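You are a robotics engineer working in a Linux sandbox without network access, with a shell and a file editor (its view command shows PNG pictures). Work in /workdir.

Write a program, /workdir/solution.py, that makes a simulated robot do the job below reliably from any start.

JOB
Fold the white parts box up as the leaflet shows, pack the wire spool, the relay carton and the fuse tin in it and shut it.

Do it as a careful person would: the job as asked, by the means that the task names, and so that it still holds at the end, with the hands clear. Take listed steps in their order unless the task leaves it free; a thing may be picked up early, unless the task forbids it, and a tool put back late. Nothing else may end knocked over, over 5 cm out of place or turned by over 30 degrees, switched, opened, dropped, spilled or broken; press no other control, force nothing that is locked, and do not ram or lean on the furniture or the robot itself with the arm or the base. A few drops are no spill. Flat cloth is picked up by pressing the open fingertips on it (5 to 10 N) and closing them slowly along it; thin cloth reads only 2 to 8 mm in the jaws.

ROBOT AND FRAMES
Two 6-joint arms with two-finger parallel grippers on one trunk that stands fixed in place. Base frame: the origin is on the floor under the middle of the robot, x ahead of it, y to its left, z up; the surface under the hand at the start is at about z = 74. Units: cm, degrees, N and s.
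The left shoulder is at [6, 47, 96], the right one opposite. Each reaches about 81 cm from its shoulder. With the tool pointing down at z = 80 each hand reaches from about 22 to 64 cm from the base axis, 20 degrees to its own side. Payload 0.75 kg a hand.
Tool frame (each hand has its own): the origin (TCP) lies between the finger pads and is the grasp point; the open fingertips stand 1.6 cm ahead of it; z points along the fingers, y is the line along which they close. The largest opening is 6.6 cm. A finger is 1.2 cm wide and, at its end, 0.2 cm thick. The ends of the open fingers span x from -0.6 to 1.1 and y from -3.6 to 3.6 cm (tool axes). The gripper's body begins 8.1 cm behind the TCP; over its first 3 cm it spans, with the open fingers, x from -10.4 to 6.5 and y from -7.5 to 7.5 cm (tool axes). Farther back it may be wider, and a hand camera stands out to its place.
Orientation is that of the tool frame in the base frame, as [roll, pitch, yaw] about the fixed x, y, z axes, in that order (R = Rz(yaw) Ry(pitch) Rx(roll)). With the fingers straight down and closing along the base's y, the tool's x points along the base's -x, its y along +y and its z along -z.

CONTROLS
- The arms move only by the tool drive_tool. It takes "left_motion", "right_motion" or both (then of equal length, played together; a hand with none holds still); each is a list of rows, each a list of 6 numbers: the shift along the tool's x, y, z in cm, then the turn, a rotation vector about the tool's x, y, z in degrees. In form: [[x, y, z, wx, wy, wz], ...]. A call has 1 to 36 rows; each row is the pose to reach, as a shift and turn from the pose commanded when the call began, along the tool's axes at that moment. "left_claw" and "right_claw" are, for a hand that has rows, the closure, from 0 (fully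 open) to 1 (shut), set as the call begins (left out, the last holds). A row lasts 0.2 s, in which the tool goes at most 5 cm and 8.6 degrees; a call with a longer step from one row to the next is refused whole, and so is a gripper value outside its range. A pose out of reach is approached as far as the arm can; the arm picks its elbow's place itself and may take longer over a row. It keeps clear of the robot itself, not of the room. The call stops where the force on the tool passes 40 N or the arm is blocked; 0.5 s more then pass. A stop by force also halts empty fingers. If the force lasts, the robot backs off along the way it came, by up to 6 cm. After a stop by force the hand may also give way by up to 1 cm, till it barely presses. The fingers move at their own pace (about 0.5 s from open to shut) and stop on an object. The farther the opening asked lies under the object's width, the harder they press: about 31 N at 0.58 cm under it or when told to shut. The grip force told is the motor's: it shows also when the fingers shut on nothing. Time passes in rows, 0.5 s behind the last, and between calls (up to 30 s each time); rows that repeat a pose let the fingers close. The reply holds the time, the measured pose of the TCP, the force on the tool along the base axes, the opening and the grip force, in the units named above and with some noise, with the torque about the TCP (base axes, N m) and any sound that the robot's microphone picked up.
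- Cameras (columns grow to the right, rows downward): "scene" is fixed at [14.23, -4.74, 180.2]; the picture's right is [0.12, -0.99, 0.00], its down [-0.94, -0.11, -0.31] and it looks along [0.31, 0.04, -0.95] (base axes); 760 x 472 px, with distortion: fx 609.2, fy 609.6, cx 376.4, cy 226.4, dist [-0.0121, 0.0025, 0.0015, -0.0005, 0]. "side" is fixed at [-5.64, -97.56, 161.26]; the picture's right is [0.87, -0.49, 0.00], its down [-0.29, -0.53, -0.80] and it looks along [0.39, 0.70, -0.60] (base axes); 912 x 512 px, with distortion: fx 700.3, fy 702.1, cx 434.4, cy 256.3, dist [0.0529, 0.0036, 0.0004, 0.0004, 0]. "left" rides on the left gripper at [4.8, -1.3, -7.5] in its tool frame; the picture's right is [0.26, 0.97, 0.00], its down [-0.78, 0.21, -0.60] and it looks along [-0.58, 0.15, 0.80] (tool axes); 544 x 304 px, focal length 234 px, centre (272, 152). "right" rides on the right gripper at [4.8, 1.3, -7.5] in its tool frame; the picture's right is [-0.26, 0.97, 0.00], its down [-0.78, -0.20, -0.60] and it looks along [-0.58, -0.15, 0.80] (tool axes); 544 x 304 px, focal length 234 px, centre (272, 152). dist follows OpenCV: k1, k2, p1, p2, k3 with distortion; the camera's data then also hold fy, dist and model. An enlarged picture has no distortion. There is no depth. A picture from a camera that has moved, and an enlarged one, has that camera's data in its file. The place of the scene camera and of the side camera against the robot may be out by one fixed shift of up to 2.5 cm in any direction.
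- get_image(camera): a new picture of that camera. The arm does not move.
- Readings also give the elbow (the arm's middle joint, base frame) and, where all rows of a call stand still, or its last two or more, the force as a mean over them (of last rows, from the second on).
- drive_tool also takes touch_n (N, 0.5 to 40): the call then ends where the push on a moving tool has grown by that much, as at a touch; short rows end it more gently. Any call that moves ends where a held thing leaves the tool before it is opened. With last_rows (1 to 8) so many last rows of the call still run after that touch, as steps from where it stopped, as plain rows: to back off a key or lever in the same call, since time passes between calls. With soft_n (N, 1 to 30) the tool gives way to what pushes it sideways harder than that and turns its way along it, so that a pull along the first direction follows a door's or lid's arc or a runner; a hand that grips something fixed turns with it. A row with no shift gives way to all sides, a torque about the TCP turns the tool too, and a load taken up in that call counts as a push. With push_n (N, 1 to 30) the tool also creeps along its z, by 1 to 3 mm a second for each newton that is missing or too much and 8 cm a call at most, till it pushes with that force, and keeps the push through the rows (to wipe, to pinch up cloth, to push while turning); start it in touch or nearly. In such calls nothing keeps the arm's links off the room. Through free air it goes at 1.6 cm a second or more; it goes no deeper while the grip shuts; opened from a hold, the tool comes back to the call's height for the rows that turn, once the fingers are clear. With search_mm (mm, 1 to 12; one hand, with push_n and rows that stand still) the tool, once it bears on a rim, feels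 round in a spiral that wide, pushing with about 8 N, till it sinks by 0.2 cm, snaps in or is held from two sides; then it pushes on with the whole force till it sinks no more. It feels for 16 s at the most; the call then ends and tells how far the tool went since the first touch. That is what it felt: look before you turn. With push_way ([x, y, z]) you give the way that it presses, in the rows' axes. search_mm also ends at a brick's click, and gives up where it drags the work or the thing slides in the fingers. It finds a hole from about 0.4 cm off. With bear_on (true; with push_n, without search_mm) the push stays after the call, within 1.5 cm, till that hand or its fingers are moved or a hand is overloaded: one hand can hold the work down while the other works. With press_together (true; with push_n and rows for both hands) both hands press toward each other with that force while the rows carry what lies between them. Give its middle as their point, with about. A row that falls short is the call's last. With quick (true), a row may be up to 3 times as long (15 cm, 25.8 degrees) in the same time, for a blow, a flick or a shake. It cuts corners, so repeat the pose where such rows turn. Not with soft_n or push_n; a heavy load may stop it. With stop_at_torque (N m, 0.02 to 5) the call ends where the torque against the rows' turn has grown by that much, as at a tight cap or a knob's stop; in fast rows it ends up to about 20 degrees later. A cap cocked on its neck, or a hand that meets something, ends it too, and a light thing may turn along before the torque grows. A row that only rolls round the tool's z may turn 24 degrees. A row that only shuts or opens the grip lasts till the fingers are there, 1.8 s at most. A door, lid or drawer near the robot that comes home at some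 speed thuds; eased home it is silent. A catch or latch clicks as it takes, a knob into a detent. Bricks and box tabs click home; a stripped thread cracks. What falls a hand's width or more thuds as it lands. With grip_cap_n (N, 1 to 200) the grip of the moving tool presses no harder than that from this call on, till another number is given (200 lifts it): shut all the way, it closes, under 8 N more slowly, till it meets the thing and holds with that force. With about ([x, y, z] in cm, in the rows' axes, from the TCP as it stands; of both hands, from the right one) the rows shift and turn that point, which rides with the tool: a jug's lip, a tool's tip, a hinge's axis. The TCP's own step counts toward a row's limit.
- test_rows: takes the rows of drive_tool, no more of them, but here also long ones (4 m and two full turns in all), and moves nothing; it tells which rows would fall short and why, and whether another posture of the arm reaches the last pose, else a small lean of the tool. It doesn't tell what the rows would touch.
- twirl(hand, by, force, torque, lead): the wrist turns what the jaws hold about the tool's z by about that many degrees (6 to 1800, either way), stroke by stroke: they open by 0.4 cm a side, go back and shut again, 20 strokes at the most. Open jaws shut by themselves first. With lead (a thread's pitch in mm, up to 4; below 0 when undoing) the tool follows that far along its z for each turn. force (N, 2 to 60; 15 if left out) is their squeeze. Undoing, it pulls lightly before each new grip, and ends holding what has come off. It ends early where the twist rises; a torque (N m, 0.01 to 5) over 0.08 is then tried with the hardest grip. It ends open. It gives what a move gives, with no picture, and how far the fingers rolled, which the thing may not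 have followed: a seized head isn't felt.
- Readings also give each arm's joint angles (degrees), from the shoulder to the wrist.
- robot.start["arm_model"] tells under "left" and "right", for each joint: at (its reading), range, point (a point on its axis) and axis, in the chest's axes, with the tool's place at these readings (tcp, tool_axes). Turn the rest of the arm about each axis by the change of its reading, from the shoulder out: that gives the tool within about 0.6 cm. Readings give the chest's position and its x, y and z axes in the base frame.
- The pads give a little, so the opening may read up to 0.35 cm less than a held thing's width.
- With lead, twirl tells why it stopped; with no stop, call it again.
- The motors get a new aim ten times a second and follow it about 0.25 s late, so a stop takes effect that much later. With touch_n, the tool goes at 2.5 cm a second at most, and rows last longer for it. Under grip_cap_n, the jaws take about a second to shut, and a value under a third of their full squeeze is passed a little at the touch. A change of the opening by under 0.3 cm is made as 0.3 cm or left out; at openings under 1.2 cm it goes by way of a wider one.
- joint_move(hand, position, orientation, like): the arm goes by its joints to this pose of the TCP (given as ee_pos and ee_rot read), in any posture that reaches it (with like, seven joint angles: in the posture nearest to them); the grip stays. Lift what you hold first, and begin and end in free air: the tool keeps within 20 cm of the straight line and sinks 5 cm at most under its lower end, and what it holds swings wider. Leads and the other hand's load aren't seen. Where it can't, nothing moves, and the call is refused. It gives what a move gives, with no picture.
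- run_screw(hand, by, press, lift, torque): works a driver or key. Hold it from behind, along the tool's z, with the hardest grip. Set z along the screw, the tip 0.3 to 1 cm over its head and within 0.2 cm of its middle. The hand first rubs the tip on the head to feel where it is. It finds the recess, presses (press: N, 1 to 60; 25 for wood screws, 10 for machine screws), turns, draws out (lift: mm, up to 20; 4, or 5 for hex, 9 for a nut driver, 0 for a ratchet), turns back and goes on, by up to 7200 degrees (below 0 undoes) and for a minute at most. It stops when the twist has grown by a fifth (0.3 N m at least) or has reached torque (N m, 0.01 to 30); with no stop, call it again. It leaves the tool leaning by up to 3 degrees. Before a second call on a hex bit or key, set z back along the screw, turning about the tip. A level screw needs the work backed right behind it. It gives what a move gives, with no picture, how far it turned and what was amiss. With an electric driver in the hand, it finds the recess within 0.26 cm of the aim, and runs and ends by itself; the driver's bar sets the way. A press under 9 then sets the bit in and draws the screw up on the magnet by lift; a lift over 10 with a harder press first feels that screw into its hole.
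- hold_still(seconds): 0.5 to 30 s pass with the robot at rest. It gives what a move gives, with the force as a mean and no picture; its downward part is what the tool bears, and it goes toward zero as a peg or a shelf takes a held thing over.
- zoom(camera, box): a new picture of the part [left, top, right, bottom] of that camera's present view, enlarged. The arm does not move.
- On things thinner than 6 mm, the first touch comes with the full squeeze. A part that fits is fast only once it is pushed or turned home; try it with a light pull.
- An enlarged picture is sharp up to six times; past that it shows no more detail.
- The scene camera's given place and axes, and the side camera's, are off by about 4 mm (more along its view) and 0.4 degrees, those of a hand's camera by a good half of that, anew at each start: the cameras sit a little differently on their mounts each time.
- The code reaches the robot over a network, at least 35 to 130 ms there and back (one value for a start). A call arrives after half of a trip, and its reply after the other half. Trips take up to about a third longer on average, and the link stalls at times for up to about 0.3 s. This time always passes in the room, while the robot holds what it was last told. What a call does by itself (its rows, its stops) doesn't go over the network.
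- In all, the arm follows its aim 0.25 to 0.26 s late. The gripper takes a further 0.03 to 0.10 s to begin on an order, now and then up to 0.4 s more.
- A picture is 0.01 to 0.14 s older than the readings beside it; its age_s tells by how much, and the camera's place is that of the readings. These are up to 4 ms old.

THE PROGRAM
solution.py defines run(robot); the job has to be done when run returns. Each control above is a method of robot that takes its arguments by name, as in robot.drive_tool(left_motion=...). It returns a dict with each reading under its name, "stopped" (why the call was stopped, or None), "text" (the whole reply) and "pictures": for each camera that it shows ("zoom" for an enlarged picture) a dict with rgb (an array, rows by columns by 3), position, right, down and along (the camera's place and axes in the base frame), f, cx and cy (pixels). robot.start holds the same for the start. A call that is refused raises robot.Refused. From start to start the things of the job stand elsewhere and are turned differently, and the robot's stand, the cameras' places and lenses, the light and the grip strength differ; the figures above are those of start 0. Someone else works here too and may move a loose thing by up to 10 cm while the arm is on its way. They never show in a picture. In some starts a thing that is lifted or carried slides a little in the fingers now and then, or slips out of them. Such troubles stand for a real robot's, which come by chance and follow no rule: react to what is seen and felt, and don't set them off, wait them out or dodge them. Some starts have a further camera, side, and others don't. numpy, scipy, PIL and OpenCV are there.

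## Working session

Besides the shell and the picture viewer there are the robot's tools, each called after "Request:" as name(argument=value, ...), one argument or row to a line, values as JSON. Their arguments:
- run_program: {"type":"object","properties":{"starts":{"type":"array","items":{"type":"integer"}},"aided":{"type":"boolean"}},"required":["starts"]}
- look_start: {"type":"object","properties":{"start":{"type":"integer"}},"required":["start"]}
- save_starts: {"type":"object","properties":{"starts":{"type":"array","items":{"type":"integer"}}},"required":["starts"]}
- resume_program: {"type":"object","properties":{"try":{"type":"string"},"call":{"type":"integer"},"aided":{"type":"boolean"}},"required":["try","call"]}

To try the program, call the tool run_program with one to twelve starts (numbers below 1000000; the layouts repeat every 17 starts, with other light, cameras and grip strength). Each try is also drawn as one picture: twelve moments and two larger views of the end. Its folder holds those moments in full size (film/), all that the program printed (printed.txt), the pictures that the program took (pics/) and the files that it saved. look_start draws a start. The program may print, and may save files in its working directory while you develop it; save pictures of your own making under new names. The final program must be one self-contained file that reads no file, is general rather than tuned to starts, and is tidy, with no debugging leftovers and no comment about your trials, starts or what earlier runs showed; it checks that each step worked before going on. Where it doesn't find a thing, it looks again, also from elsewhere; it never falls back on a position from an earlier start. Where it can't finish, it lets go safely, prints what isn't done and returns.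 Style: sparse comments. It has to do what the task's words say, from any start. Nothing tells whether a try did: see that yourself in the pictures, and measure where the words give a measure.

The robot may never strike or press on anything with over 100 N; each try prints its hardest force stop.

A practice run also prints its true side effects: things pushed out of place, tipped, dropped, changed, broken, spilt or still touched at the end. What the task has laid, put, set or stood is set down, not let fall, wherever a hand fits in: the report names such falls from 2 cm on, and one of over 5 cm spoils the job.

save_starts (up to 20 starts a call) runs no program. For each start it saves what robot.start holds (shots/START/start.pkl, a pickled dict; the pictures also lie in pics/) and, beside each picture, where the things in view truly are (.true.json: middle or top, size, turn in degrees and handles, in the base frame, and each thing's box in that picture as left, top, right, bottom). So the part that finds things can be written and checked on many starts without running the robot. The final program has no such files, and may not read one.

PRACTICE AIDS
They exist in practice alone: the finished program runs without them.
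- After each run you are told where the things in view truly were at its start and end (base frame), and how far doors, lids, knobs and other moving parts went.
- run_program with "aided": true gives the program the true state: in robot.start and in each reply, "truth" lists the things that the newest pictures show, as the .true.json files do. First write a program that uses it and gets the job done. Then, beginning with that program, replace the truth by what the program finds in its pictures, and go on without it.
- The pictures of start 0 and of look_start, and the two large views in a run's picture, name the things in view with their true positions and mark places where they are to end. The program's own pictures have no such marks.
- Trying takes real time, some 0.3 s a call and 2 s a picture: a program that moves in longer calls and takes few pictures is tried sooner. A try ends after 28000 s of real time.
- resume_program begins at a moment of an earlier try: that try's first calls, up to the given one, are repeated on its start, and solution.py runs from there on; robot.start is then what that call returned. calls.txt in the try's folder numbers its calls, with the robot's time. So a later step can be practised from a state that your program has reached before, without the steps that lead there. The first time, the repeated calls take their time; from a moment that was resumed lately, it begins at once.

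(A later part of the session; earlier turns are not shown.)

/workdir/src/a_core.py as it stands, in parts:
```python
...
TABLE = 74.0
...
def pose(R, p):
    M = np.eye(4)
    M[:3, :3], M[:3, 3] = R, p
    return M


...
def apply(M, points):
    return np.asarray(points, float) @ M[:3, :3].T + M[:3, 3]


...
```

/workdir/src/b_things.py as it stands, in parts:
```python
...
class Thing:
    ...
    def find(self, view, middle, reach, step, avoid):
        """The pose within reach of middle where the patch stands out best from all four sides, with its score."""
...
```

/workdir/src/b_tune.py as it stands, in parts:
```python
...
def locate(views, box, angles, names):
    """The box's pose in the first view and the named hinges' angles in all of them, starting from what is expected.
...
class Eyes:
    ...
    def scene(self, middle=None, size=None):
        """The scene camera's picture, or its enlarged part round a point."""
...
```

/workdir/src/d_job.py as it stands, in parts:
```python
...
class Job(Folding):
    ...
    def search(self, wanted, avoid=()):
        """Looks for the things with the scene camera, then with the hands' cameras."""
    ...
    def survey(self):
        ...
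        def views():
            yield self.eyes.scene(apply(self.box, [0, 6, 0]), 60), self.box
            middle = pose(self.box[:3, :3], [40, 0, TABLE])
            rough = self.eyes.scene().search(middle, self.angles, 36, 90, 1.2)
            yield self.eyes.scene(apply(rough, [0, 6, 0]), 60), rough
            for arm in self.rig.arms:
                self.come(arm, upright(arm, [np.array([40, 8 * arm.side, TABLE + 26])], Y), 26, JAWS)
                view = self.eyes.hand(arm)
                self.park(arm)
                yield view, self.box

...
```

```bash
cd /workdir; cat src/c_fold.py
```

```text
# ---------------------------------------------------------------- moving about the box

GRIPPER = np.array([(0, 0, -5.5, 2.8), (-0.5, -6, -10.2, 2), (-0.5, 6, -10.2, 2), (5.3, 0, -9.6, 2), (-8.8, 0, -13.1, 2.6),
                    (0, 0, -17, 3), (0, 0, -21.5, 4)])  # balls: x, y, z, radius
ENDS = np.array([(0, -10, CARD), (0, 20, CARD)])


def title(name):
    return name[0] if isinstance(name, tuple) else name


def clearance(M):
    """How far the gripper keeps from the robot's stand and the side wall, and from where the leaflet may lean."""
    x, y, z = apply(M, GRIPPER[:, :3]).T
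    fixed = np.minimum(np.hypot(np.maximum(x - 17, 0), np.maximum(z - 83.3, 0)), 60.5 - y)
    return (fixed - GRIPPER[:, 3]).min(), (61 + 0.35 * (z - TABLE) - x - GRIPPER[:, 3]).min()


def upright(arm, points, jaws):
    """The steepest hand that reaches all the points; its pose at the first."""
    out = unit((np.mean(points, axis=0) - arm.shoulder) * [1, 1, 0])
    for lean in range(0, 50, 3):
        fingers = out * sin(lean) - Z * cos(lean)
        poses = [hand(p + Z * up, fingers, jaws) for p in points for up in (0, 8)]
        if all(arm.posture(M) is not None and clearance(M)[0] > 0 for M in poses):
            return poses[0]
    raise Failed(f"the {arm.name} hand cannot reach {np.round(points[0], 1)}")


def parked(arm):
    return hand([26, 46 * arm.side, TABLE + 28], -Z, Y)


class Bench:
    """The two hands at the box. The front hand is the one at its front wall, the rear hand the one at its lid."""

    def __init__(self, robot):
        self.rig = Rig(robot)
        self.eyes = Eyes(self.rig)
        self.box, self.angles = np.eye(4), {panel.name: 0.0 for panel in PANELS}
        self.front, self.rear = self.rig.arms

    def set_box(self, M):
        lid_left = M[1, 1] > 0
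        self.box = M @ np.diag([-1 if lid_left else 1, 1, 1, 1])
        self.front, self.rear = self.rig.arms[::-1] if lid_left else self.rig.arms

    def station(self, x, y):
        """The box square to the robot, y off the middle towards the front hand."""
        return pose(np.diag([-1, self.rear.side, 1]), [x, y * self.front.side, TABLE])

    def world(self, M):
        return self.box @ M @ np.diag([1, np.sign(np.linalg.det(self.box)), 1, 1])

    def way(self, vector):
        return self.box[:3, :3] @ vector

    def go(self, arm, way, **options):
        self.rig.move({arm: way}, **options)

    def wait(self, seconds):
        self.rig.call("hold_still", seconds=seconds)

    def rise(self, arm, height, opening=None):
        M = arm.goal
        if M[2, 3] < TABLE + height - 0.5:
            self.go(arm, [M, shift(0, 0, TABLE + height - M[2, 3]) @ M], opening=opening)

    def come(self, arm, M, height=9.0, opening=None):
        """Brings the hand over M."""
        self.rise(arm, height)
        self.rig.travel(arm, shift(0, 0, max(TABLE + height - M[2, 3], 0)) @ M, opening)

    def park(self, *arms):
        for arm in arms or self.rig.arms:
            if norm(arm.goal - parked(arm)) > 0.01:
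                self.come(arm, parked(arm), 12, JAWS)

    def other(self, arm):
        return self.front if arm is self.rear else self.rear

    def hold(self, arm, x, y, lean=30.0, z=CARD, force=15, gap=JAWS):
        """Presses the card down with two open fingertips, the hand leaning away from the other one."""
        away = 1 if arm is self.rear else -1
        M = self.world(hand([x, y, z + 0.55 * sin(lean)], [0, -away * sin(lean), -cos(lean)], -away * X))
        if norm((M - arm.goal) * [6, 6, 6, 1]) < 1 and arm.load.any():
            return
        if norm(M - arm.goal) < 6:
            self.let_go(arm, 1.5)
        else:
            self.come(arm, M, 9, gap)
        self.go(arm, [shift(0, 0, 1.2) @ M], opening=gap, step=1.5)
        self.go(arm, [M, pressing(M, force / 2), pressing(M, force)], step=1.5)

    def let_go(self, arm, height):
        M = arm.tip()
        self.go(arm, [M, M, shift(0, 0, height) @ M])

    def across(self, y, z, roll, x=0.0):
        """A hand whose jaws close in the y-z plane; a positive roll points its fingers towards the lid."""
        return self.world(hand([x, y, z], [0, sin(roll), -cos(roll)], [0, -cos(roll), -sin(roll)]))

    def off(self, box):
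        """How far the box's ends lie from those of the given pose."""
        return norm(apply(self.box, ENDS) - apply(box, ENDS), axis=1).max()

    def look(self, arm=None, *names, angles=None):
        """Finds the box anew and measures the named hinges, with the scene camera and that hand's."""
        views = [self.eyes.scene(apply(self.box, [0, 6, 0]), 50)] + ([self.eyes.hand(arm)] if arm else [])
        before, (_, box, angles) = self.box, locate(views, self.box, angles or self.angles, names)
        if DEBUG: box, angles = dev_look(self, views, names, box, angles)
        if box is None:
            raise Failed("the box was lost from view")
        self.box = box
        self.angles.update({name: angles[name] for name in names})
        if self.off(before) > 2.5 and any(arm.load.any() for arm in self.rig.arms):
            raise Failed("the box moved under the hand")

    def expect(self, name, least):
        if self.angles[name] < least:
            raise Failed(f"the {title(name)} is folded by only {self.angles[name]:.0f} degrees")

    def feel(self, arm, name):
        if arm.opening < 0.08:
            raise Failed(f"the {title(name)} is not in the fingers")

    def pinch(self, arm, name, force):
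        self.go(arm, [arm.goal] * 7, opening=0, cap=force)
        self.feel(arm, name)


# ---------------------------------------------------------------- folding

LOCKED = {"front wall": 90, "wall top": 87, "inner wall": 93, ("side", 1): 89, ("side", -1): 89,
          ("front ear", 1): 90, ("front ear", -1): 90}
SPRUNG = {"front wall": 51, "wall top": 34, "inner wall": 71}  # rolled over and let go before the tabs hold
SHUT = {"back wall": 90, "lid": 90, "flap": 90, ("wing", 1): 90, ("wing", -1): 90}
AJAR = [{"back wall": 49, "lid": lid, "flap": flap, ("wing", 1): 98, ("wing", -1): 98}  # let go before the flap holds
        for lid, flap in ((30, 66), (46, 66), (52, 0))]


class Folding(Bench):
    def drag(self, target):
        """Slides the blank to the target pose under the fingertips of both hands."""
        start = self.box
        turn = rotvec(target[:3, :3] @ start[:3, :3].T)[2]
        stages = [moved(start, *(target - start)[:2, 3] * t, turn * t) for t in ramp(0, 1, 0.1)]
        holds = {}
        for arm, spot in zip((self.front, self.rear), ENDS):
            points = [apply(B, spot) for B in stages]
            holds[arm] = upright(arm, points, np.cross(Z, points[0] - arm.shoulder))
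            self.come(arm, holds[arm], 8, opening=0)
        self.look()
        if self.off(start) > 1:
            return
        self.rig.move({arm: [shift(0, 0, 1) @ M, M, pressing(M, 10), pressing(M, 10)] for arm, M in holds.items()}, step=1.5)
        ways = {}
        for arm, M in holds.items():
            spot = apply(inv(start), arm.tip()[:3, 3])
            points = np.array([apply(B, spot) for B in stages])
            ways[arm] = [(pose(M[:3, :3], p), np.r_[4.0 * unit(d + 1e-9) - 10 * Z, 0, 0, 0])
                         for p, d in zip(points[1:], np.diff(points, axis=0))]
        self.rig.move(ways, step=1.0)
        self.rig.move({arm: [pressing(arm.tip(), 4), arm.tip(), shift(0, 0, 8) @ arm.tip()] for arm in holds})
        self.box = target
        self.look()

    def raise_panel(self, arm, name, hinge, out, width, facing, enough=16, goal=None, least_lean=0):
        """Picks a flat panel's edge up and, with a goal, bends the panel over to that angle.

        One fingertip stands on the card inside the hinge while the other takes the edge and the hand
        rolls inwards. The crease keeps part of that, so the next stroke takes the edge higher on the pad."""
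        hinge, along = np.array([*hinge, 0.0]), np.cross(out, Z)
        own = np.sign(along @ (apply(inv(self.box), arm.shoulder) - hinge))
        gap = min(width + 1.3, JAWS)
        span = gap - 0.45
        foot = np.array([width - span, CARD])

        def face(angle, radius=width):
            return np.array([radius * cos(angle) + 0.15 * sin(angle), 0.15 + radius * sin(angle) - 0.15 * cos(angle)])

        def fingers(middle, roll):
            down = (out * sin(roll) - Z * cos(roll)) * cos(lean) - along * own * sin(lean)
            p = hinge + out * middle[0] + Z * (middle[1] + 0.55 * sin(lean))
            return self.world(hand(p, down, (out * cos(roll) + Z * sin(roll)) * facing))

        def standing(roll, gap, force=0, push=0):
            M = fingers(foot + ray(roll) * gap / 2, roll)
            load = pressing(M, force, -gap / 2 * np.sign(M[:3, 1] @ self.way(out)))[1]
            return (M, load - np.r_[push * self.way(out), 0, 0, 0]) if force else M

        for lean in range(least_lean, 32, 2):
            if arm.room([shift(0, 0, z) @ standing(-3, gap) for z in (9, -0.5)] + [standing(44, 6)]) > 3:
                break
        self.come(arm, standing(-2.8, gap), 9, gap)
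        self.go(arm, [shift(0, 0, 3) @ standing(-2.8, gap)])
        self.look(arm, name)
        for stroke in range(6):
            if self.angles[name] > enough:
                break
            level, roll, push = (-2, 38, 3) if stroke else (-2.8, 28, 6)
            self.go(arm, [shift(0, 0, 0.6) @ standing(level, gap)] + [standing(level, gap, f) for f in (0, 10, 20, 20)], step=1.5)
            self.go(arm, [standing(r, span, 20, min(2 * (r - level), push)) for r in ramp(level, 1.5, 0.35)], opening=width - 0.35, cap=12)
            self.go(arm, [standing(r, span - r * 0.012, 20, push) for r in ramp(2, roll, 2)])
            self.wait(3)
            eased = min(arm.opening + 0.4, gap)
            self.go(arm, [standing(roll, eased, 6)], opening=eased)
            self.go(arm, [standing(roll, gap, 3)] * 2, opening=gap)
            self.go(arm, [shift(0, 0, 0.3) @ standing(r, gap) for r in ramp(roll, 0, 6)])
            self.angles[name] += 6
            self.look(arm, name)
        else:
            raise Failed(f"the {title(name)} could not be picked up")
        if goal is None:
            return
        way = [fingers(foot + [gap / 2, 0.3], 0)]
        for a in ramp(12, goal, 6):
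            pad = face(a) - [0, 1.1] if a < 90 else face(a, width - 1.1) + [0.1 * (sin(a) - 1), 0]
            pad[1] = max(pad[1], 0.25)
            way.append((fingers(pad - [gap / 2, 0], 0), np.r_[self.way(Z * cos(a) - out * sin(a)) * a * 0.018, 0, 0, 0]))
        self.go(arm, way)
        self.wait(10)
        back = [M for M, _ in way[:0:-1]][:int((goal - 70) / 6)]
        self.go(arm, back + [shift(0, 0, 4) @ back[-1]])
        self.angles[name] = 0.56 * goal

    def fold_ear(self, arm, name, goal=148):
        """Takes an ear by its upper edge and turns it about its hinge."""
        x, y = name[1], 1 if name[0] == "back ear" else -1

        def held(angle, facing=None):
            radial = np.array([-x * sin(angle), y * cos(angle), 0])
            return self.world(hand([8.65 * x, 7.32 * y, 3.6] + radial * 3.4, -Z, np.cross(Z, radial) * (facing or way_round)))

        way_round = max((1, -1), key=lambda f: arm.room([held(a, f) for a in ramp(0, goal, 20)]))
        self.come(arm, held(0), 9, 4.0)
        self.look(arm, name)
        first = self.angles[name]
        self.go(arm, [shift(0, 0, 4) @ held(first), shift(*self.way(X) * x * 0.5) @ held(first)])
        self.go(arm, [held(first)])
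        self.pinch(arm, name, 15)
        self.go(arm, [held(a) for a in ramp(first, goal, 6)], turn=7)
        self.wait(10)
        self.feel(arm, name)
        self.go(arm, [held(a) for a in ramp(goal, 90, 6)], turn=7)
        self.go(arm, [held(90)] * 2 + [shift(0, 0, 5) @ held(90)], opening=2.5)
        self.angles[name] = 0.59 * goal
        self.go(arm, [arm.goal] * 2, opening=JAWS)
        self.look(arm, name)

    def roll_front(self):
        """Brings the front wall upright, rolls the inner wall over and clamps the two together."""
        arm, x = self.front, -4.5

        def arc(angle):
            return np.array([-7.65, 0]) + max(9.6 - angle * 0.02, 8.9) * np.array([-cos(angle), sin(angle)])

        def rolled(angle):
            return np.array([-7.68 + 4.0 * sin(angle) - 0.15 * cos(angle), 6.1 + 4.0 * cos(angle) + 0.15 * sin(angle)])

        def inner(point, roll, gap, push=(0, 0)):
            M = self.across(*(point - ray(roll) * gap / 2), roll, x)
            force = self.way([0, *push])
            return M, np.r_[force, np.cross(apply(self.box, [x, *point]) - M[:3, 3], force)]

        def outer(point, roll, gap):
            return self.across(*(point + ray(roll) * gap / 2), roll, x)

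        if self.angles["front wall"] < 25:
            self.rise(arm, 5)
            self.go(arm, [self.across(-21.5, 5, 35, x), self.across(-21, 1.0, 35, x)], opening=0, cap=200)
            self.go(arm, [self.across(y, 0.6, 35, x) for y in (-19.5, -17.4)] + [inner(arc(a), 35, 0) for a in ramp(10, 45, 5)], step=1.0)
            self.go(arm, [arm.goal] * 3, opening=JAWS)
            self.go(arm, [inner(arc(a), 35, JAWS, (2, 0)) for a in ramp(68, 106, 4)])
            self.go(arm, [inner(rolled(a), np.interp(a, (50, 110), (35, 0)), JAWS, (1, -5)) for a in ramp(50, 110, 3)])
        else:
            self.come(arm, outer((-15, 3.2), 48, JAWS), 12, JAWS)
            self.go(arm, [outer((y, 3.2), 48, JAWS) for y in (-15, -8)], step=1.0)
            for roll, gap, z in ((38, 5.6, 3.5), (26, 4.9, 3.9), (13, 4.5, 4.3)):
                self.go(arm, [outer((-8.1, z), roll, gap)], opening=gap, turn=4)
        self.angles.update(SPRUNG)
        self.go(arm, [inner(rolled(a), 0, 4.3, (0, -5)) for a in (114, 118, 122, 126)], opening=4.3)
        way = [self.across(np.interp(t, (0, 1), (-6.4, -7.35)), np.interp(t, (0, 1), (3.4, 1.3)), 0, x) for t in ramp(0, 1, 0.1)]
        self.go(arm, [pressing(M, 4) for M in way], opening=0, cap=12)
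        self.go(arm, [pressing(way[-1], 3)] * 4, opening=0, cap=200)
        if DEBUG: show(self, 'clamped', arm, ['side'])
        if arm.opening < 0.55:
            raise Failed("the inner wall was not rolled over")

    def press_front(self):
        """Presses the rolled edge down while the eased clamp slides down the wall, so that the tabs click home."""
        rear, front = self.rear, self.front
        grip = self.across(-7.33, 0, 0, -4.5)
        for force, y in ((29, -6.8), (33, -6.6), (33, -7.0), (33, -6.8)):
            clamp = shift(0, 0, front.tip()[2, 3] - TABLE) @ grip
            self.go(front, [clamp])
            self.let_go(rear, 9 if rear.goal[2, 3] < TABLE + 3 else 4)
            self.look(angles={**self.angles, **LOCKED})
            M = self.world(hand([6.0, y, 5.65], [-0.25, -0.45, -1], -X))
            self.come(rear, M, 9, 0)
            self.go(rear, [shift(0, 0, 1) @ M, M, pressing(M, 8)], step=1.0)
            self.go(front, [clamp] * 4, opening=0, cap=9)
            self.go(rear, [pressing(M, f) for f in (18, 25, force, force)])
            self.go(front, [pressing(clamp, f) for f in (8, 8, 14, 14, 20, 20)])
            if DEBUG: show(self, 'slid', front, ['side'])
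            self.go(front, [front.tip()] * 4, opening=1.5)
            if self.rig.clicks:
                self.angles.update(LOCKED)
                return self.let_go(rear, 4)
            self.go(front, [shift(0, 0, 2.2) @ grip] * 2)
            self.go(front, [front.goal] * 4, opening=0, cap=200)
        raise Failed("the tabs did not click")

    def slide(self, target):
        """Slides the tray to the target pose by its front wall."""
        arm = self.front
        M = self.across(-7.33, 2.5, 0, -4.5)
        self.park(self.rear)
        if norm(M - arm.goal) > 2.5:
            self.come(arm, M, 9, 3)
        self.go(arm, [M], step=1.5)
        self.pinch(arm, "front wall", 200)
        self.go(arm, [pressing(M, 3), pressing(target @ inv(self.box) @ M, 3)], step=1.0, turn=2)
        self.box = target
        self.go(arm, [arm.goal] * 3 + [shift(0, 0, 6) @ arm.goal], opening=3)
        self.look()

    def under(self, y, z):
        """The rear hand leaning back, with the upper corners of its fingertips at (y, z)."""
        return self.world(hand([0, y + 0.55 * cos(50), z - 0.55 * sin(50)], [0, -sin(50), -cos(50)], -X))

    def raise_back(self):
        """Gets under the raised flap and swings the lid up until the back wall stands."""
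        arm = self.rear
        self.come(arm, self.under(33.5, 1.1), 8, 3)
        way = [self.under(33.5, 1.1), self.under(30.8, 1.1)]
        for a in ramp(4, 100, 4):
            way.append(self.under(*([7.66, 0] + np.interp(a, (4, 40, 100), (23.1, 21.5, 19)) * ray(a))))
        self.go(arm, way, step=1.5)
        self.wait(10)
        if DEBUG: show(self, 'back up', arm, ['side'])
        self.go(arm, way[:9:-1] + [shift(*self.way(Y) * 4) @ way[10]])
        self.angles["back wall"] = 43
        self.look(arm, "back wall", "lid", "flap")

    def fold_wing(self, x, goal=150):
        """Takes the wing on side x by its end and turns it about its hinge."""
        arm, wall, lid, first = self.rear, self.angles["back wall"], self.angles["lid"], self.angles["wing", x]

        def held(angle, wall, facing=None, back=0):
            along, normal = np.r_[0, ray(wall + lid)], np.r_[0, ray(wall + lid + 90)]
            radial = x * X * cos(angle) + normal * sin(angle)
            tilt = np.interp(angle, (30, 130), (4, 25))
            fingers = -along * cos(tilt) - radial * sin(tilt)
            point = np.r_[8.21 * x, [7.66, 0.15] + 5.3 * ray(wall)] + along * 10.9 + radial * 3.1
            return self.world(hand(point - fingers * back, fingers, np.cross(along, radial) * (facing or way_round)))

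        def path(steep, facing=None):
            return [held(first, w, facing) for w in ramp(wall, steep, 5)] + [held(a, steep, facing) for a in ramp(first, goal, 6)]

        steep, way_round = max(((w - lid, f) for w in (55, 65, 75) for f in (1, -1)),
                               key=lambda c: arm.room([held(first, wall, c[1], 5)] + path(*c)))
        self.come(arm, held(first, wall, back=5), 20, 5)
        self.go(arm, [held(first, wall, back=5), held(first, wall)], step=1.5)
        self.pinch(arm, "wing", 20)
        self.go(arm, path(steep), turn=7)
        self.wait(10)
        self.feel(arm, "wing")
        self.go(arm, [held(a, steep) for a in ramp(goal, 90, 6)] + [held(90, w) for w in ramp(steep, wall, 5)], turn=7)
        self.go(arm, [held(90, wall)] * 2 + [held(90, wall, back=10)], opening=2.5)
        self.go(arm, [arm.goal] * 2, opening=JAWS)
        self.angles.update({("wing", x): 0.58 * goal, "flap": -2})
        self.look(arm, "back wall", "lid", ("wing", x))

    def fold_flap(self, goal=112):
        """Takes the flap and lays the lid back while turning the flap up."""
        self.look(None, "flap")
        arm, wall, lid = self.rear, self.angles["back wall"], self.angles["lid"]
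        slope = wall + lid + self.angles["flap"]

        def held(wall, lid, slope, back=0):
            point = [7.66, 0.15] + 5.3 * ray(wall) + 14.3 * ray(wall + lid) + (3.0 + back) * ray(slope)
            return self.across(*point, slope - 90)

        self.come(arm, held(wall, lid, slope, 5), 20, 5)
        self.go(arm, [held(wall, lid, slope, 5), held(wall, lid, slope)], step=1.5)
        self.pinch(arm, "flap", 20)
        self.go(arm, [held(wall * (1 - t), lid * (1 - t), slope + (goal - slope) * t) for t in ramp(0, 1, 0.06)])
        self.wait(10)
        self.feel(arm, "flap")
        self.go(arm, [held(0, 0, a) for a in ramp(goal, 75, 6)])
        self.go(arm, [arm.goal] * 2 + [held(0, 0, 75, 6)], opening=4)
        self.angles.update({"back wall": 0, "lid": 0, "flap": 0.58 * goal})
        self.look(arm, "back wall", "flap")

    def crease_wing(self, x, goal=166, start=80):
        """Pushes the upright wing on side x over with one fingertip and holds it there."""
        arm, out, name = self.rear, X * x, ("wing", x)
        hinge = np.array([8.21 * x, 21.5, 0.15])
        raised = max(apply(placed(self.angles)["lid"], hinge)[2] - 0.15, 0)

        def pushing(angle, facing=None):
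            normal = out * sin(angle) - Z * cos(angle)
            point = hinge + 3.4 * (out * cos(angle) + Z * sin(angle)) + 0.15 * normal + Z * np.interp(angle, (110, 150), (raised, 0))
            return self.world(hand(point - out * 1.2, -Z, out * (facing or way_round))), np.r_[self.way(normal) * -3, 0, 0, 0]

        way_round = max((1, -1), key=lambda f: arm.room([pushing(a, f)[0] for a in (start, goal)]))
        self.come(arm, pushing(start)[0], 9 + raised, 5)
        self.go(arm, [pushing(start)[0]], step=1.5)
        self.go(arm, [pushing(start)[0]] * 2 + [pushing(a) for a in ramp(start, goal, 5)], opening=2.4)
        self.wait(10)
        way = [pushing(a)[0] for a in ramp(goal, start, 6)]
        self.go(arm, way + [shift(0, 0, 6) @ way[-1]], opening=5)
        self.angles[name] = 0.59 * goal
        self.look(arm, name)

    def lift_lid(self):
        """Lifts the lid by its flap, so that it stays off the table."""
        arm, flap = self.rear, self.angles["flap"] + 4

        def held(wall):
            return self.across(*([7.66, 0.15] + 19.6 * ray(wall) + 3.0 * ray(wall + flap)), wall + flap - 90)

        self.come(arm, held(0), 9, 4)
        self.go(arm, [held(0) @ shift(0, 0, -4), held(0)], step=1.5)
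        self.pinch(arm, "flap", 20)
        self.go(arm, [held(a) for a in ramp(0, 56, 4)])
        self.wait(8)
        self.go(arm, [held(a) for a in ramp(56, 20, 4)])
        self.go(arm, [arm.goal] * 3 + [arm.goal @ shift(0, 0, -5)], opening=4)
        self.angles["back wall"] = 16
        self.look(arm, "back wall", "lid", "flap")

    def on_lid(self, wall, lid, radius):
        """The rear hand's fingertips on the outside of the lid."""
        slope = wall + lid
        point = [7.66, 0.15] + 5.3 * ray(wall) + radius * ray(slope)
        point += ray(slope - 90) * (0.15 + 0.55 * abs(sin(slope - 130)))
        return self.world(hand([0, *point], [0, -sin(50), -cos(50)], -X))

    def on_flap(self, lid, flap, radius):
        """The front hand's fingertips on the outside of the flap."""
        slope = 90 + lid + flap
        point = [7.66, 5.45] + 14.3 * ray(90 + lid) + radius * ray(slope)
        point += ray(slope - 90) * (0.15 + 0.55 * abs(sin(slope - 220)))
        return self.world(hand([0, *point], [0, sin(40), -cos(40)], X))

    def close_lid(self):
        """The rear hand swings the lid over and down while the front hand tucks the flap in."""
        front, rear = self.front, self.rear

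        def check():
            if (rear.tip() - rear.goal)[2, 3] > 0.8:
                raise Failed("the lid does not go down")

        self.come(rear, self.under(31, 1.4), 14, 3)
        way = [self.under(31, 1.4), self.under(25.8, 1.4)]
        for a in ramp(8, 70, 4):
            way.append(self.under(*([7.66, 0] + np.interp(a, (8, 45, 70), (18.2, 17.5, 14.5)) * ray(a))))
        way += [self.on_lid(w, 10, r) for w, r in zip(ramp(70, 90, 4), np.linspace(9, 7, 6))]
        self.go(rear, way + [self.on_lid(90, a, 7) for a in ramp(12, 56, 3.5)], step=1.5)
        if DEBUG: show(self, 'closing', rear, ['side'])
        check()
        self.go(front, [shift(*self.way(by)) @ front.tip() for by in ([0, 0, 0], [0, 0, 0.6], [0, -4, 2], [0, -4, 7])])
        self.angles.update({"back wall": 90, "lid": 51})
        self.look(front, "lid", "flap")
        self.go(front, [self.on_flap(56, a, 3.2) for a in ramp(45, 115, 5)])
        if DEBUG: show(self, 'flap pushed', front, ['side'])
        part = ramp(56, 80, 1.5)
        flaps, radii = np.interp(part, (74, 80), (115, 102)), np.interp(part, (72, 80), (3.2, 1.4))
        self.rig.move({rear: [self.on_lid(90, a, 7) for a in part], front: list(map(self.on_flap, part, flaps, radii))})
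        if DEBUG: show(self, 'tucked', front, ['side'])
        check()
        self.go(front, [shift(*self.way([0, -4, 3])) @ front.goal])
        self.go(rear, [self.on_lid(90, a, 7) for a in ramp(80, 90, 2)] + [pressing(self.on_lid(90, 90, 7), 2)] * 3)
        if DEBUG: show(self, 'pressed', rear, ['side'])
        check()
        self.wait(10)
        self.let_go(rear, 12)
        self.angles.update(SHUT)
```

```bash
cd /workdir; cat src/z_dev.py; cat dev/mk; cat dev/mockall
```

```text
# ---------------------------------------------------------------- development only
import pickle, time, traceback
np.set_printoptions(precision=2, suppress=True, linewidth=200)
DEBUG=True
LOG=open('out.txt','w'); TRUTH={}; TRACE=[]; PICS=[]; LOOKED=[]; JOB=[]; FIX=np.zeros(3); MARKS=[]
def log(*a): print(*a,file=LOG,flush=True)
def mock(): return type(JOB[0].rig.robot).__name__=='Mock'
def plain(v):
    if isinstance(v,dict): return {k:plain(x) for k,x in v.items()}
    if isinstance(v,(list,tuple)): return [plain(x) for x in v]
    return v.tolist() if isinstance(v,(np.ndarray,np.generic)) else v
def state(job):
    e=job.eyes; S={a.name:dict({k:np.copy(getattr(a,k)) for k in ('command','joints','offset','base','goal','load','aim','way','bias','force','opening')},mount=e.mounts[a],error=e.errors[a].copy()) for a in job.rig.arms}
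    S.update(box=job.box,angles=dict(job.angles),things=[t.pose for t in job.things],correction=e.correction,fix=FIX.copy(),lid_left=job.rear.side>0,whole=(e.whole.camera,e.whole.f,e.whole.centre,e.whole.rgb.shape),extra={'whites':dict(e.whites)})
    return S
_call=Rig.call
def _logged(self,control,**k):
    r=_call(self,control,**k); self.n=getattr(self,'n',0)+1; self.time=r.get('time_s') or getattr(self,'time',0)
    for t in r.get('truth') or []: TRUTH[t['name'].replace('white parts box ','')]=dict(t,n=self.n)
    extra=[l for l in r['text'].split('\n') if l.strip() and not l.startswith(('left_','right_','chest ','time_s','left joints','right joints','stops so far'))]
    if extra and control in('drive_tool','hold_still'): print('!!',self.n,str(extra)[:130],end=' | ',file=LOG)
    st=state(JOB[0]); TRACE.append((control,st))
    for name,p in (r.get('pictures') or {}).items(): PICS.append(dict(n=self.n,cam=k.get('camera',name),zoom=name=='zoom',pic=p,arms=st,truth=dict(TRUTH)))
    return r
Rig.call=_logged
def dump():
    pickle.dump((TRACE,MARKS),open('trace.pkl','wb')); pickle.dump(PICS,open('log.pkl','wb')); pickle.dump(LOOKED,open('looks.pkl','wb'))
def true_name(job,name):
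    if isinstance(name,tuple): return ('right ' if (name[1]>0)==(job.rear.side<0) else 'left ')+{'wing':'lid wing'}.get(name[0],name[0])
    return {'flap':'lid flap'}.get(name,name)
def short(name): return ''.join(w[0] for w in name[0].split())+'+-'[name[1]<0] if isinstance(name,tuple) else ''.join(w[0] for w in name.split()) if ' ' in name else name
def true_box(job):
    t=TRUTH['white parts box']; M=pose(rot(Z,t['yaw']),[*t['centre'][:2],TABLE]+FIX); return M@np.diag([-job.rear.side,1,1,1])
def true_angles(job,age=3): return {p.name:TRUTH[k]['now'] for p in PANELS[1:] for k in [true_name(job,p.name)] if k in TRUTH and TRUTH[k]['n']>job.rig.n-age}
SHOWN={}
def show(job,tag,arm=None,cams=None):
    rig=job.rig
    if mock(): return
    s=f"{rig.n} {tag}:"
    for c in cams if cams is not None else [arm.name if arm else 'scene']: rig.call('get_image',camera=c if c!='side' or SIDE else 'scene')
    if TRUTH and cams!=[]:
        t=TRUTH['white parts box']; s+=(f" tilt {t['tilt']}" if t['tilt']>1 else '')
        for k,v in true_angles(job).items():
            if abs(v-SHOWN.get(k,0))>1.5: s+=f' {short(k)}={v:.0f}'; SHOWN[k]=v
    if arm:
        I=inv(job.box); M=arm.tip()
        s+=f" e{(I[:3,:3]@(M-arm.goal)[:3,3]).round(1)} F{(I[:3,:3]@arm.force).round(0)} op {arm.opening}"
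    print(s.replace('  ',' ').replace('  ',' ').replace('. ',' ').replace('.]',']'),end=' | ',file=LOG,flush=True)
def dev_look(job,views,names,box,angles):
    rec=dict(n=job.rig.n,names=names,box=job.box,angles=dict(job.angles),cameras=[v.camera for v in views],found=box,found_angles=angles,fresh=[],true_angles={},true_box=box); LOOKED.append(rec)
    s=f"{job.rig.n}:s{locate.support[0]:.2f}"[:-2]+f"{locate.support[0]:.2f}"[-2:]+('' if locate.support[1]<1 else f'R{locate.support[1]}')
    if TRUTH:
        A=true_angles(job); B=true_box(job); rec.update(true_box=B,true_angles=true_angles(job,9999),fresh=list(A))
        err=9 if box is None else norm(apply(B,ENDS)-apply(box,ENDS),axis=1).max()
        if err>0.35: s+=f" e{err:.1f}"
        if err>0.8: s+=' BADPOSE'
        for n in names if angles else ():
            s+=f" {short(n)}{angles[n]:.0f}"
            if n in A and abs(A[n]-angles[n])>3: s+=f"({A[n]:.0f})"
            if n in A and abs(A[n]-angles[n])>10 and A[n]!=PREV.get(n): s+='BAD'
    elif box is not None: s+=''.join(f" {short(n)}{angles[n]:.0f}" for n in names)
    print(s.replace('s0.','s'),end=' | ',file=LOG,flush=True); return box,angles
PREV={}
def dev_thing(job,t,before):
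    s=f"{job.rig.n}:{t.name[:4]} {t.score:.2f} "+('None' if t.pose is None else f"d{norm((t.pose-before)[:3,3]):.1f}")
    if t.name in TRUTH and t.pose is not None: s+=f" e{norm(t.pose[:2,3]-FIX[:2]-TRUTH[t.name]['centre'][:2]):.1f}"
    print(s,end=' | ',file=LOG,flush=True)
def begin(robot,restore=False):
    global SIDE
    for t in robot.start.get('truth') or []: TRUTH[t['name'].replace('white parts box ','')]=dict(t,n=0)
    if restore:
        robot.start['pictures']={c:robot.get_image(camera=c)['pictures'][c] for c in ('left','right','scene')}
        try: robot.start['pictures']['side']=robot.get_image(camera='side')['pictures']['side']
        except Exception: pass
    SIDE='side' in robot.start['pictures']
    job=Job(robot); JOB.append(job); e=job.eyes; job.rig.n=0
    if restore:
        S=next(s for s in STATE if max(np.abs(np.array(s[a.name]['joints'])-a.joints).max() for a in job.rig.arms)<1 and norm(np.array(s['whole'][0])-e.whole.camera)<0.1)
        for a in job.rig.arms:
            s={k:np.array(v) for k,v in S[a.name].items()}; e.mounts[a],e.errors[a]=s.pop('mount'),s.pop('error')
            for k in ('command','offset','base','goal','load','aim','way','bias'): setattr(a,k,s[k])
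        job.box=np.array(S['box']); job.angles.update(S['angles']); e.correction=np.array(S['correction']); FIX[:]=S['fix']
        job.front,job.rear=job.rig.arms[::-1] if S['lid_left'] else job.rig.arms
        for t,p in zip(job.things,S['things']): t.pose=None if p is None else np.array(p)
        e.whites={c:np.array(S['extra'].get('whites',{}).get(c,[235,230,218])) for c in ('left','right','scene')}
    return job
def stages(job,first=0,last=99):
    try:
        for k,(what,step) in list(enumerate(job.steps()))[first:last]:
            MARKS.append((k,job.rig.n)); print(f"\n[{k} {what} n{job.rig.n} t{getattr(job.rig,'time',0):.0f}] ",end='',file=LOG); job.attempt(step)
            if k==0 and TRUTH: FIX[:]=(job.box-true_box(job))[:3,3]
        log('\nDONE',job.rig.n,job.rig.time)
        if not mock():
            job.eyes.scene(apply(job.box,[0,0,3]),30)
            if SIDE:
                p=job.rig.robot.start['pictures']['side']; u,v=View(p,camera_of(p)).project(apply(job.box,[0,0,3])); job.rig.call('zoom',camera='side',box=[int(u-100),int(v-60),int(u+100),int(v+60)])
    except Failed as e: log('FAILED',e); print(e)
    except Exception: log(traceback.format_exc()); traceback.print_exc()
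    finally: dump()
#!/bin/bash
# mk [first last]: builds the dev solution; with first > 0 the saved state is restored
cd /workdir; cat src/[a-d]_*.py src/y_state.py src/z_dev.py > solution.py
echo "def run(robot): stages(begin(robot,${1:-0}>0),${1:-0},${2:-99})" >> solution.py; python3 -m py_compile solution.py
#!/bin/bash
cd /workdir; python3 dev/mock.py 0 1 2 3 4 5 6 7 8 > /tmp/a.txt 2>&1 &  python3 dev/mock.py 9 10 11 12 13 14 15 16 > /tmp/b.txt 2>&1; wait; cat /tmp/a.txt /tmp/b.txt | cut -c1-260 | uniq | head -40
```

```bash
cd /workdir; python3 - <<'E'
p='src/d_job.py'; s=open(p).read()
old='''            middle = pose(self.box[:3, :3], [40, 0, TABLE])
            rough = self.eyes.scene().search(middle, self.angles, 36, 90, 1.2)
            yield self.eyes.scene(apply(rough, [0, 6, 0]), 60), rough
'''
new='''            whole = self.eyes.scene()
            starts = [pose(self.box[:3, :3], [x, y, TABLE]) for x in (29, 47) for y in range(-36, 37, 18)]
            _, rough, _ = max((locate([whole], start, self.angles, []) for start in starts), key=lambda find: find[0])
            if rough is not None:
                yield self.eyes.scene(apply(rough, [0, 6, 0]), 60), rough
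'''
assert old in s; open(p,'w').write(s.replace(old,new))
E
cp -r src /tmp/src_bak6; echo 'STATE=[]' > src/y_state.py; dev/mk; dev/mockall
```

```text
SURVEY
0 calls 314 time 960 {}
SURVEY
1 calls 325 time 988 {'table:back_wall_up/raise_back': 0}
SURVEY
2 calls 327 time 982 {'leaflet:pack/carry/approach/come': -0.6, 'leaflet:pack/set_aside/carry/approach/come': -1.1, 'leaflet:pack/set_aside/carry': -3.4}
SURVEY
3 calls 336 time 1013 {}
SURVEY
4 calls 336 time 1009 {'table:back_wall_up/raise_back': 0}
SURVEY
5 calls 327 time 994 {'leaflet:pack/carry/approach/come': -2.2, 'leaflet:pack/set_aside/carry/approach/come': -4.2, 'leaflet:pack/set_aside/carry': -6.3}
SURVEY
6 calls 336 time 1021 {'table:back_wall_up/raise_back': 0}
SURVEY
7 calls 317 time 965 {'table:back_wall_up/raise_back': 0, 'leaflet:pack/carry/approach/come': -1.6, 'leaflet:pack/set_aside/carry/approach/come': -2.5, 'leaflet:pack/set_aside/carry': -4.0}
SURVEY
8 calls 324 time 977 {'table:back_wall_up/raise_back': 0}
SURVEY
9 calls 324 time 984 {}
SURVEY
10 calls 324 time 981 {}
SURVEY
11 calls 313 time 956 {}
SURVEY
12 calls 336 time 1008 {'table:back_wall_up/raise_back': 0}
SURVEY
13 calls 337 time 1024 {'table:back_wall_up/raise_back': 0}
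SURVEY
14 calls 324 time 976 {}
SURVEY
15 calls 324 time 974 {}
SURVEY
16 calls 324 time 988 {'table:back_wall_up/raise_back': 0}
```

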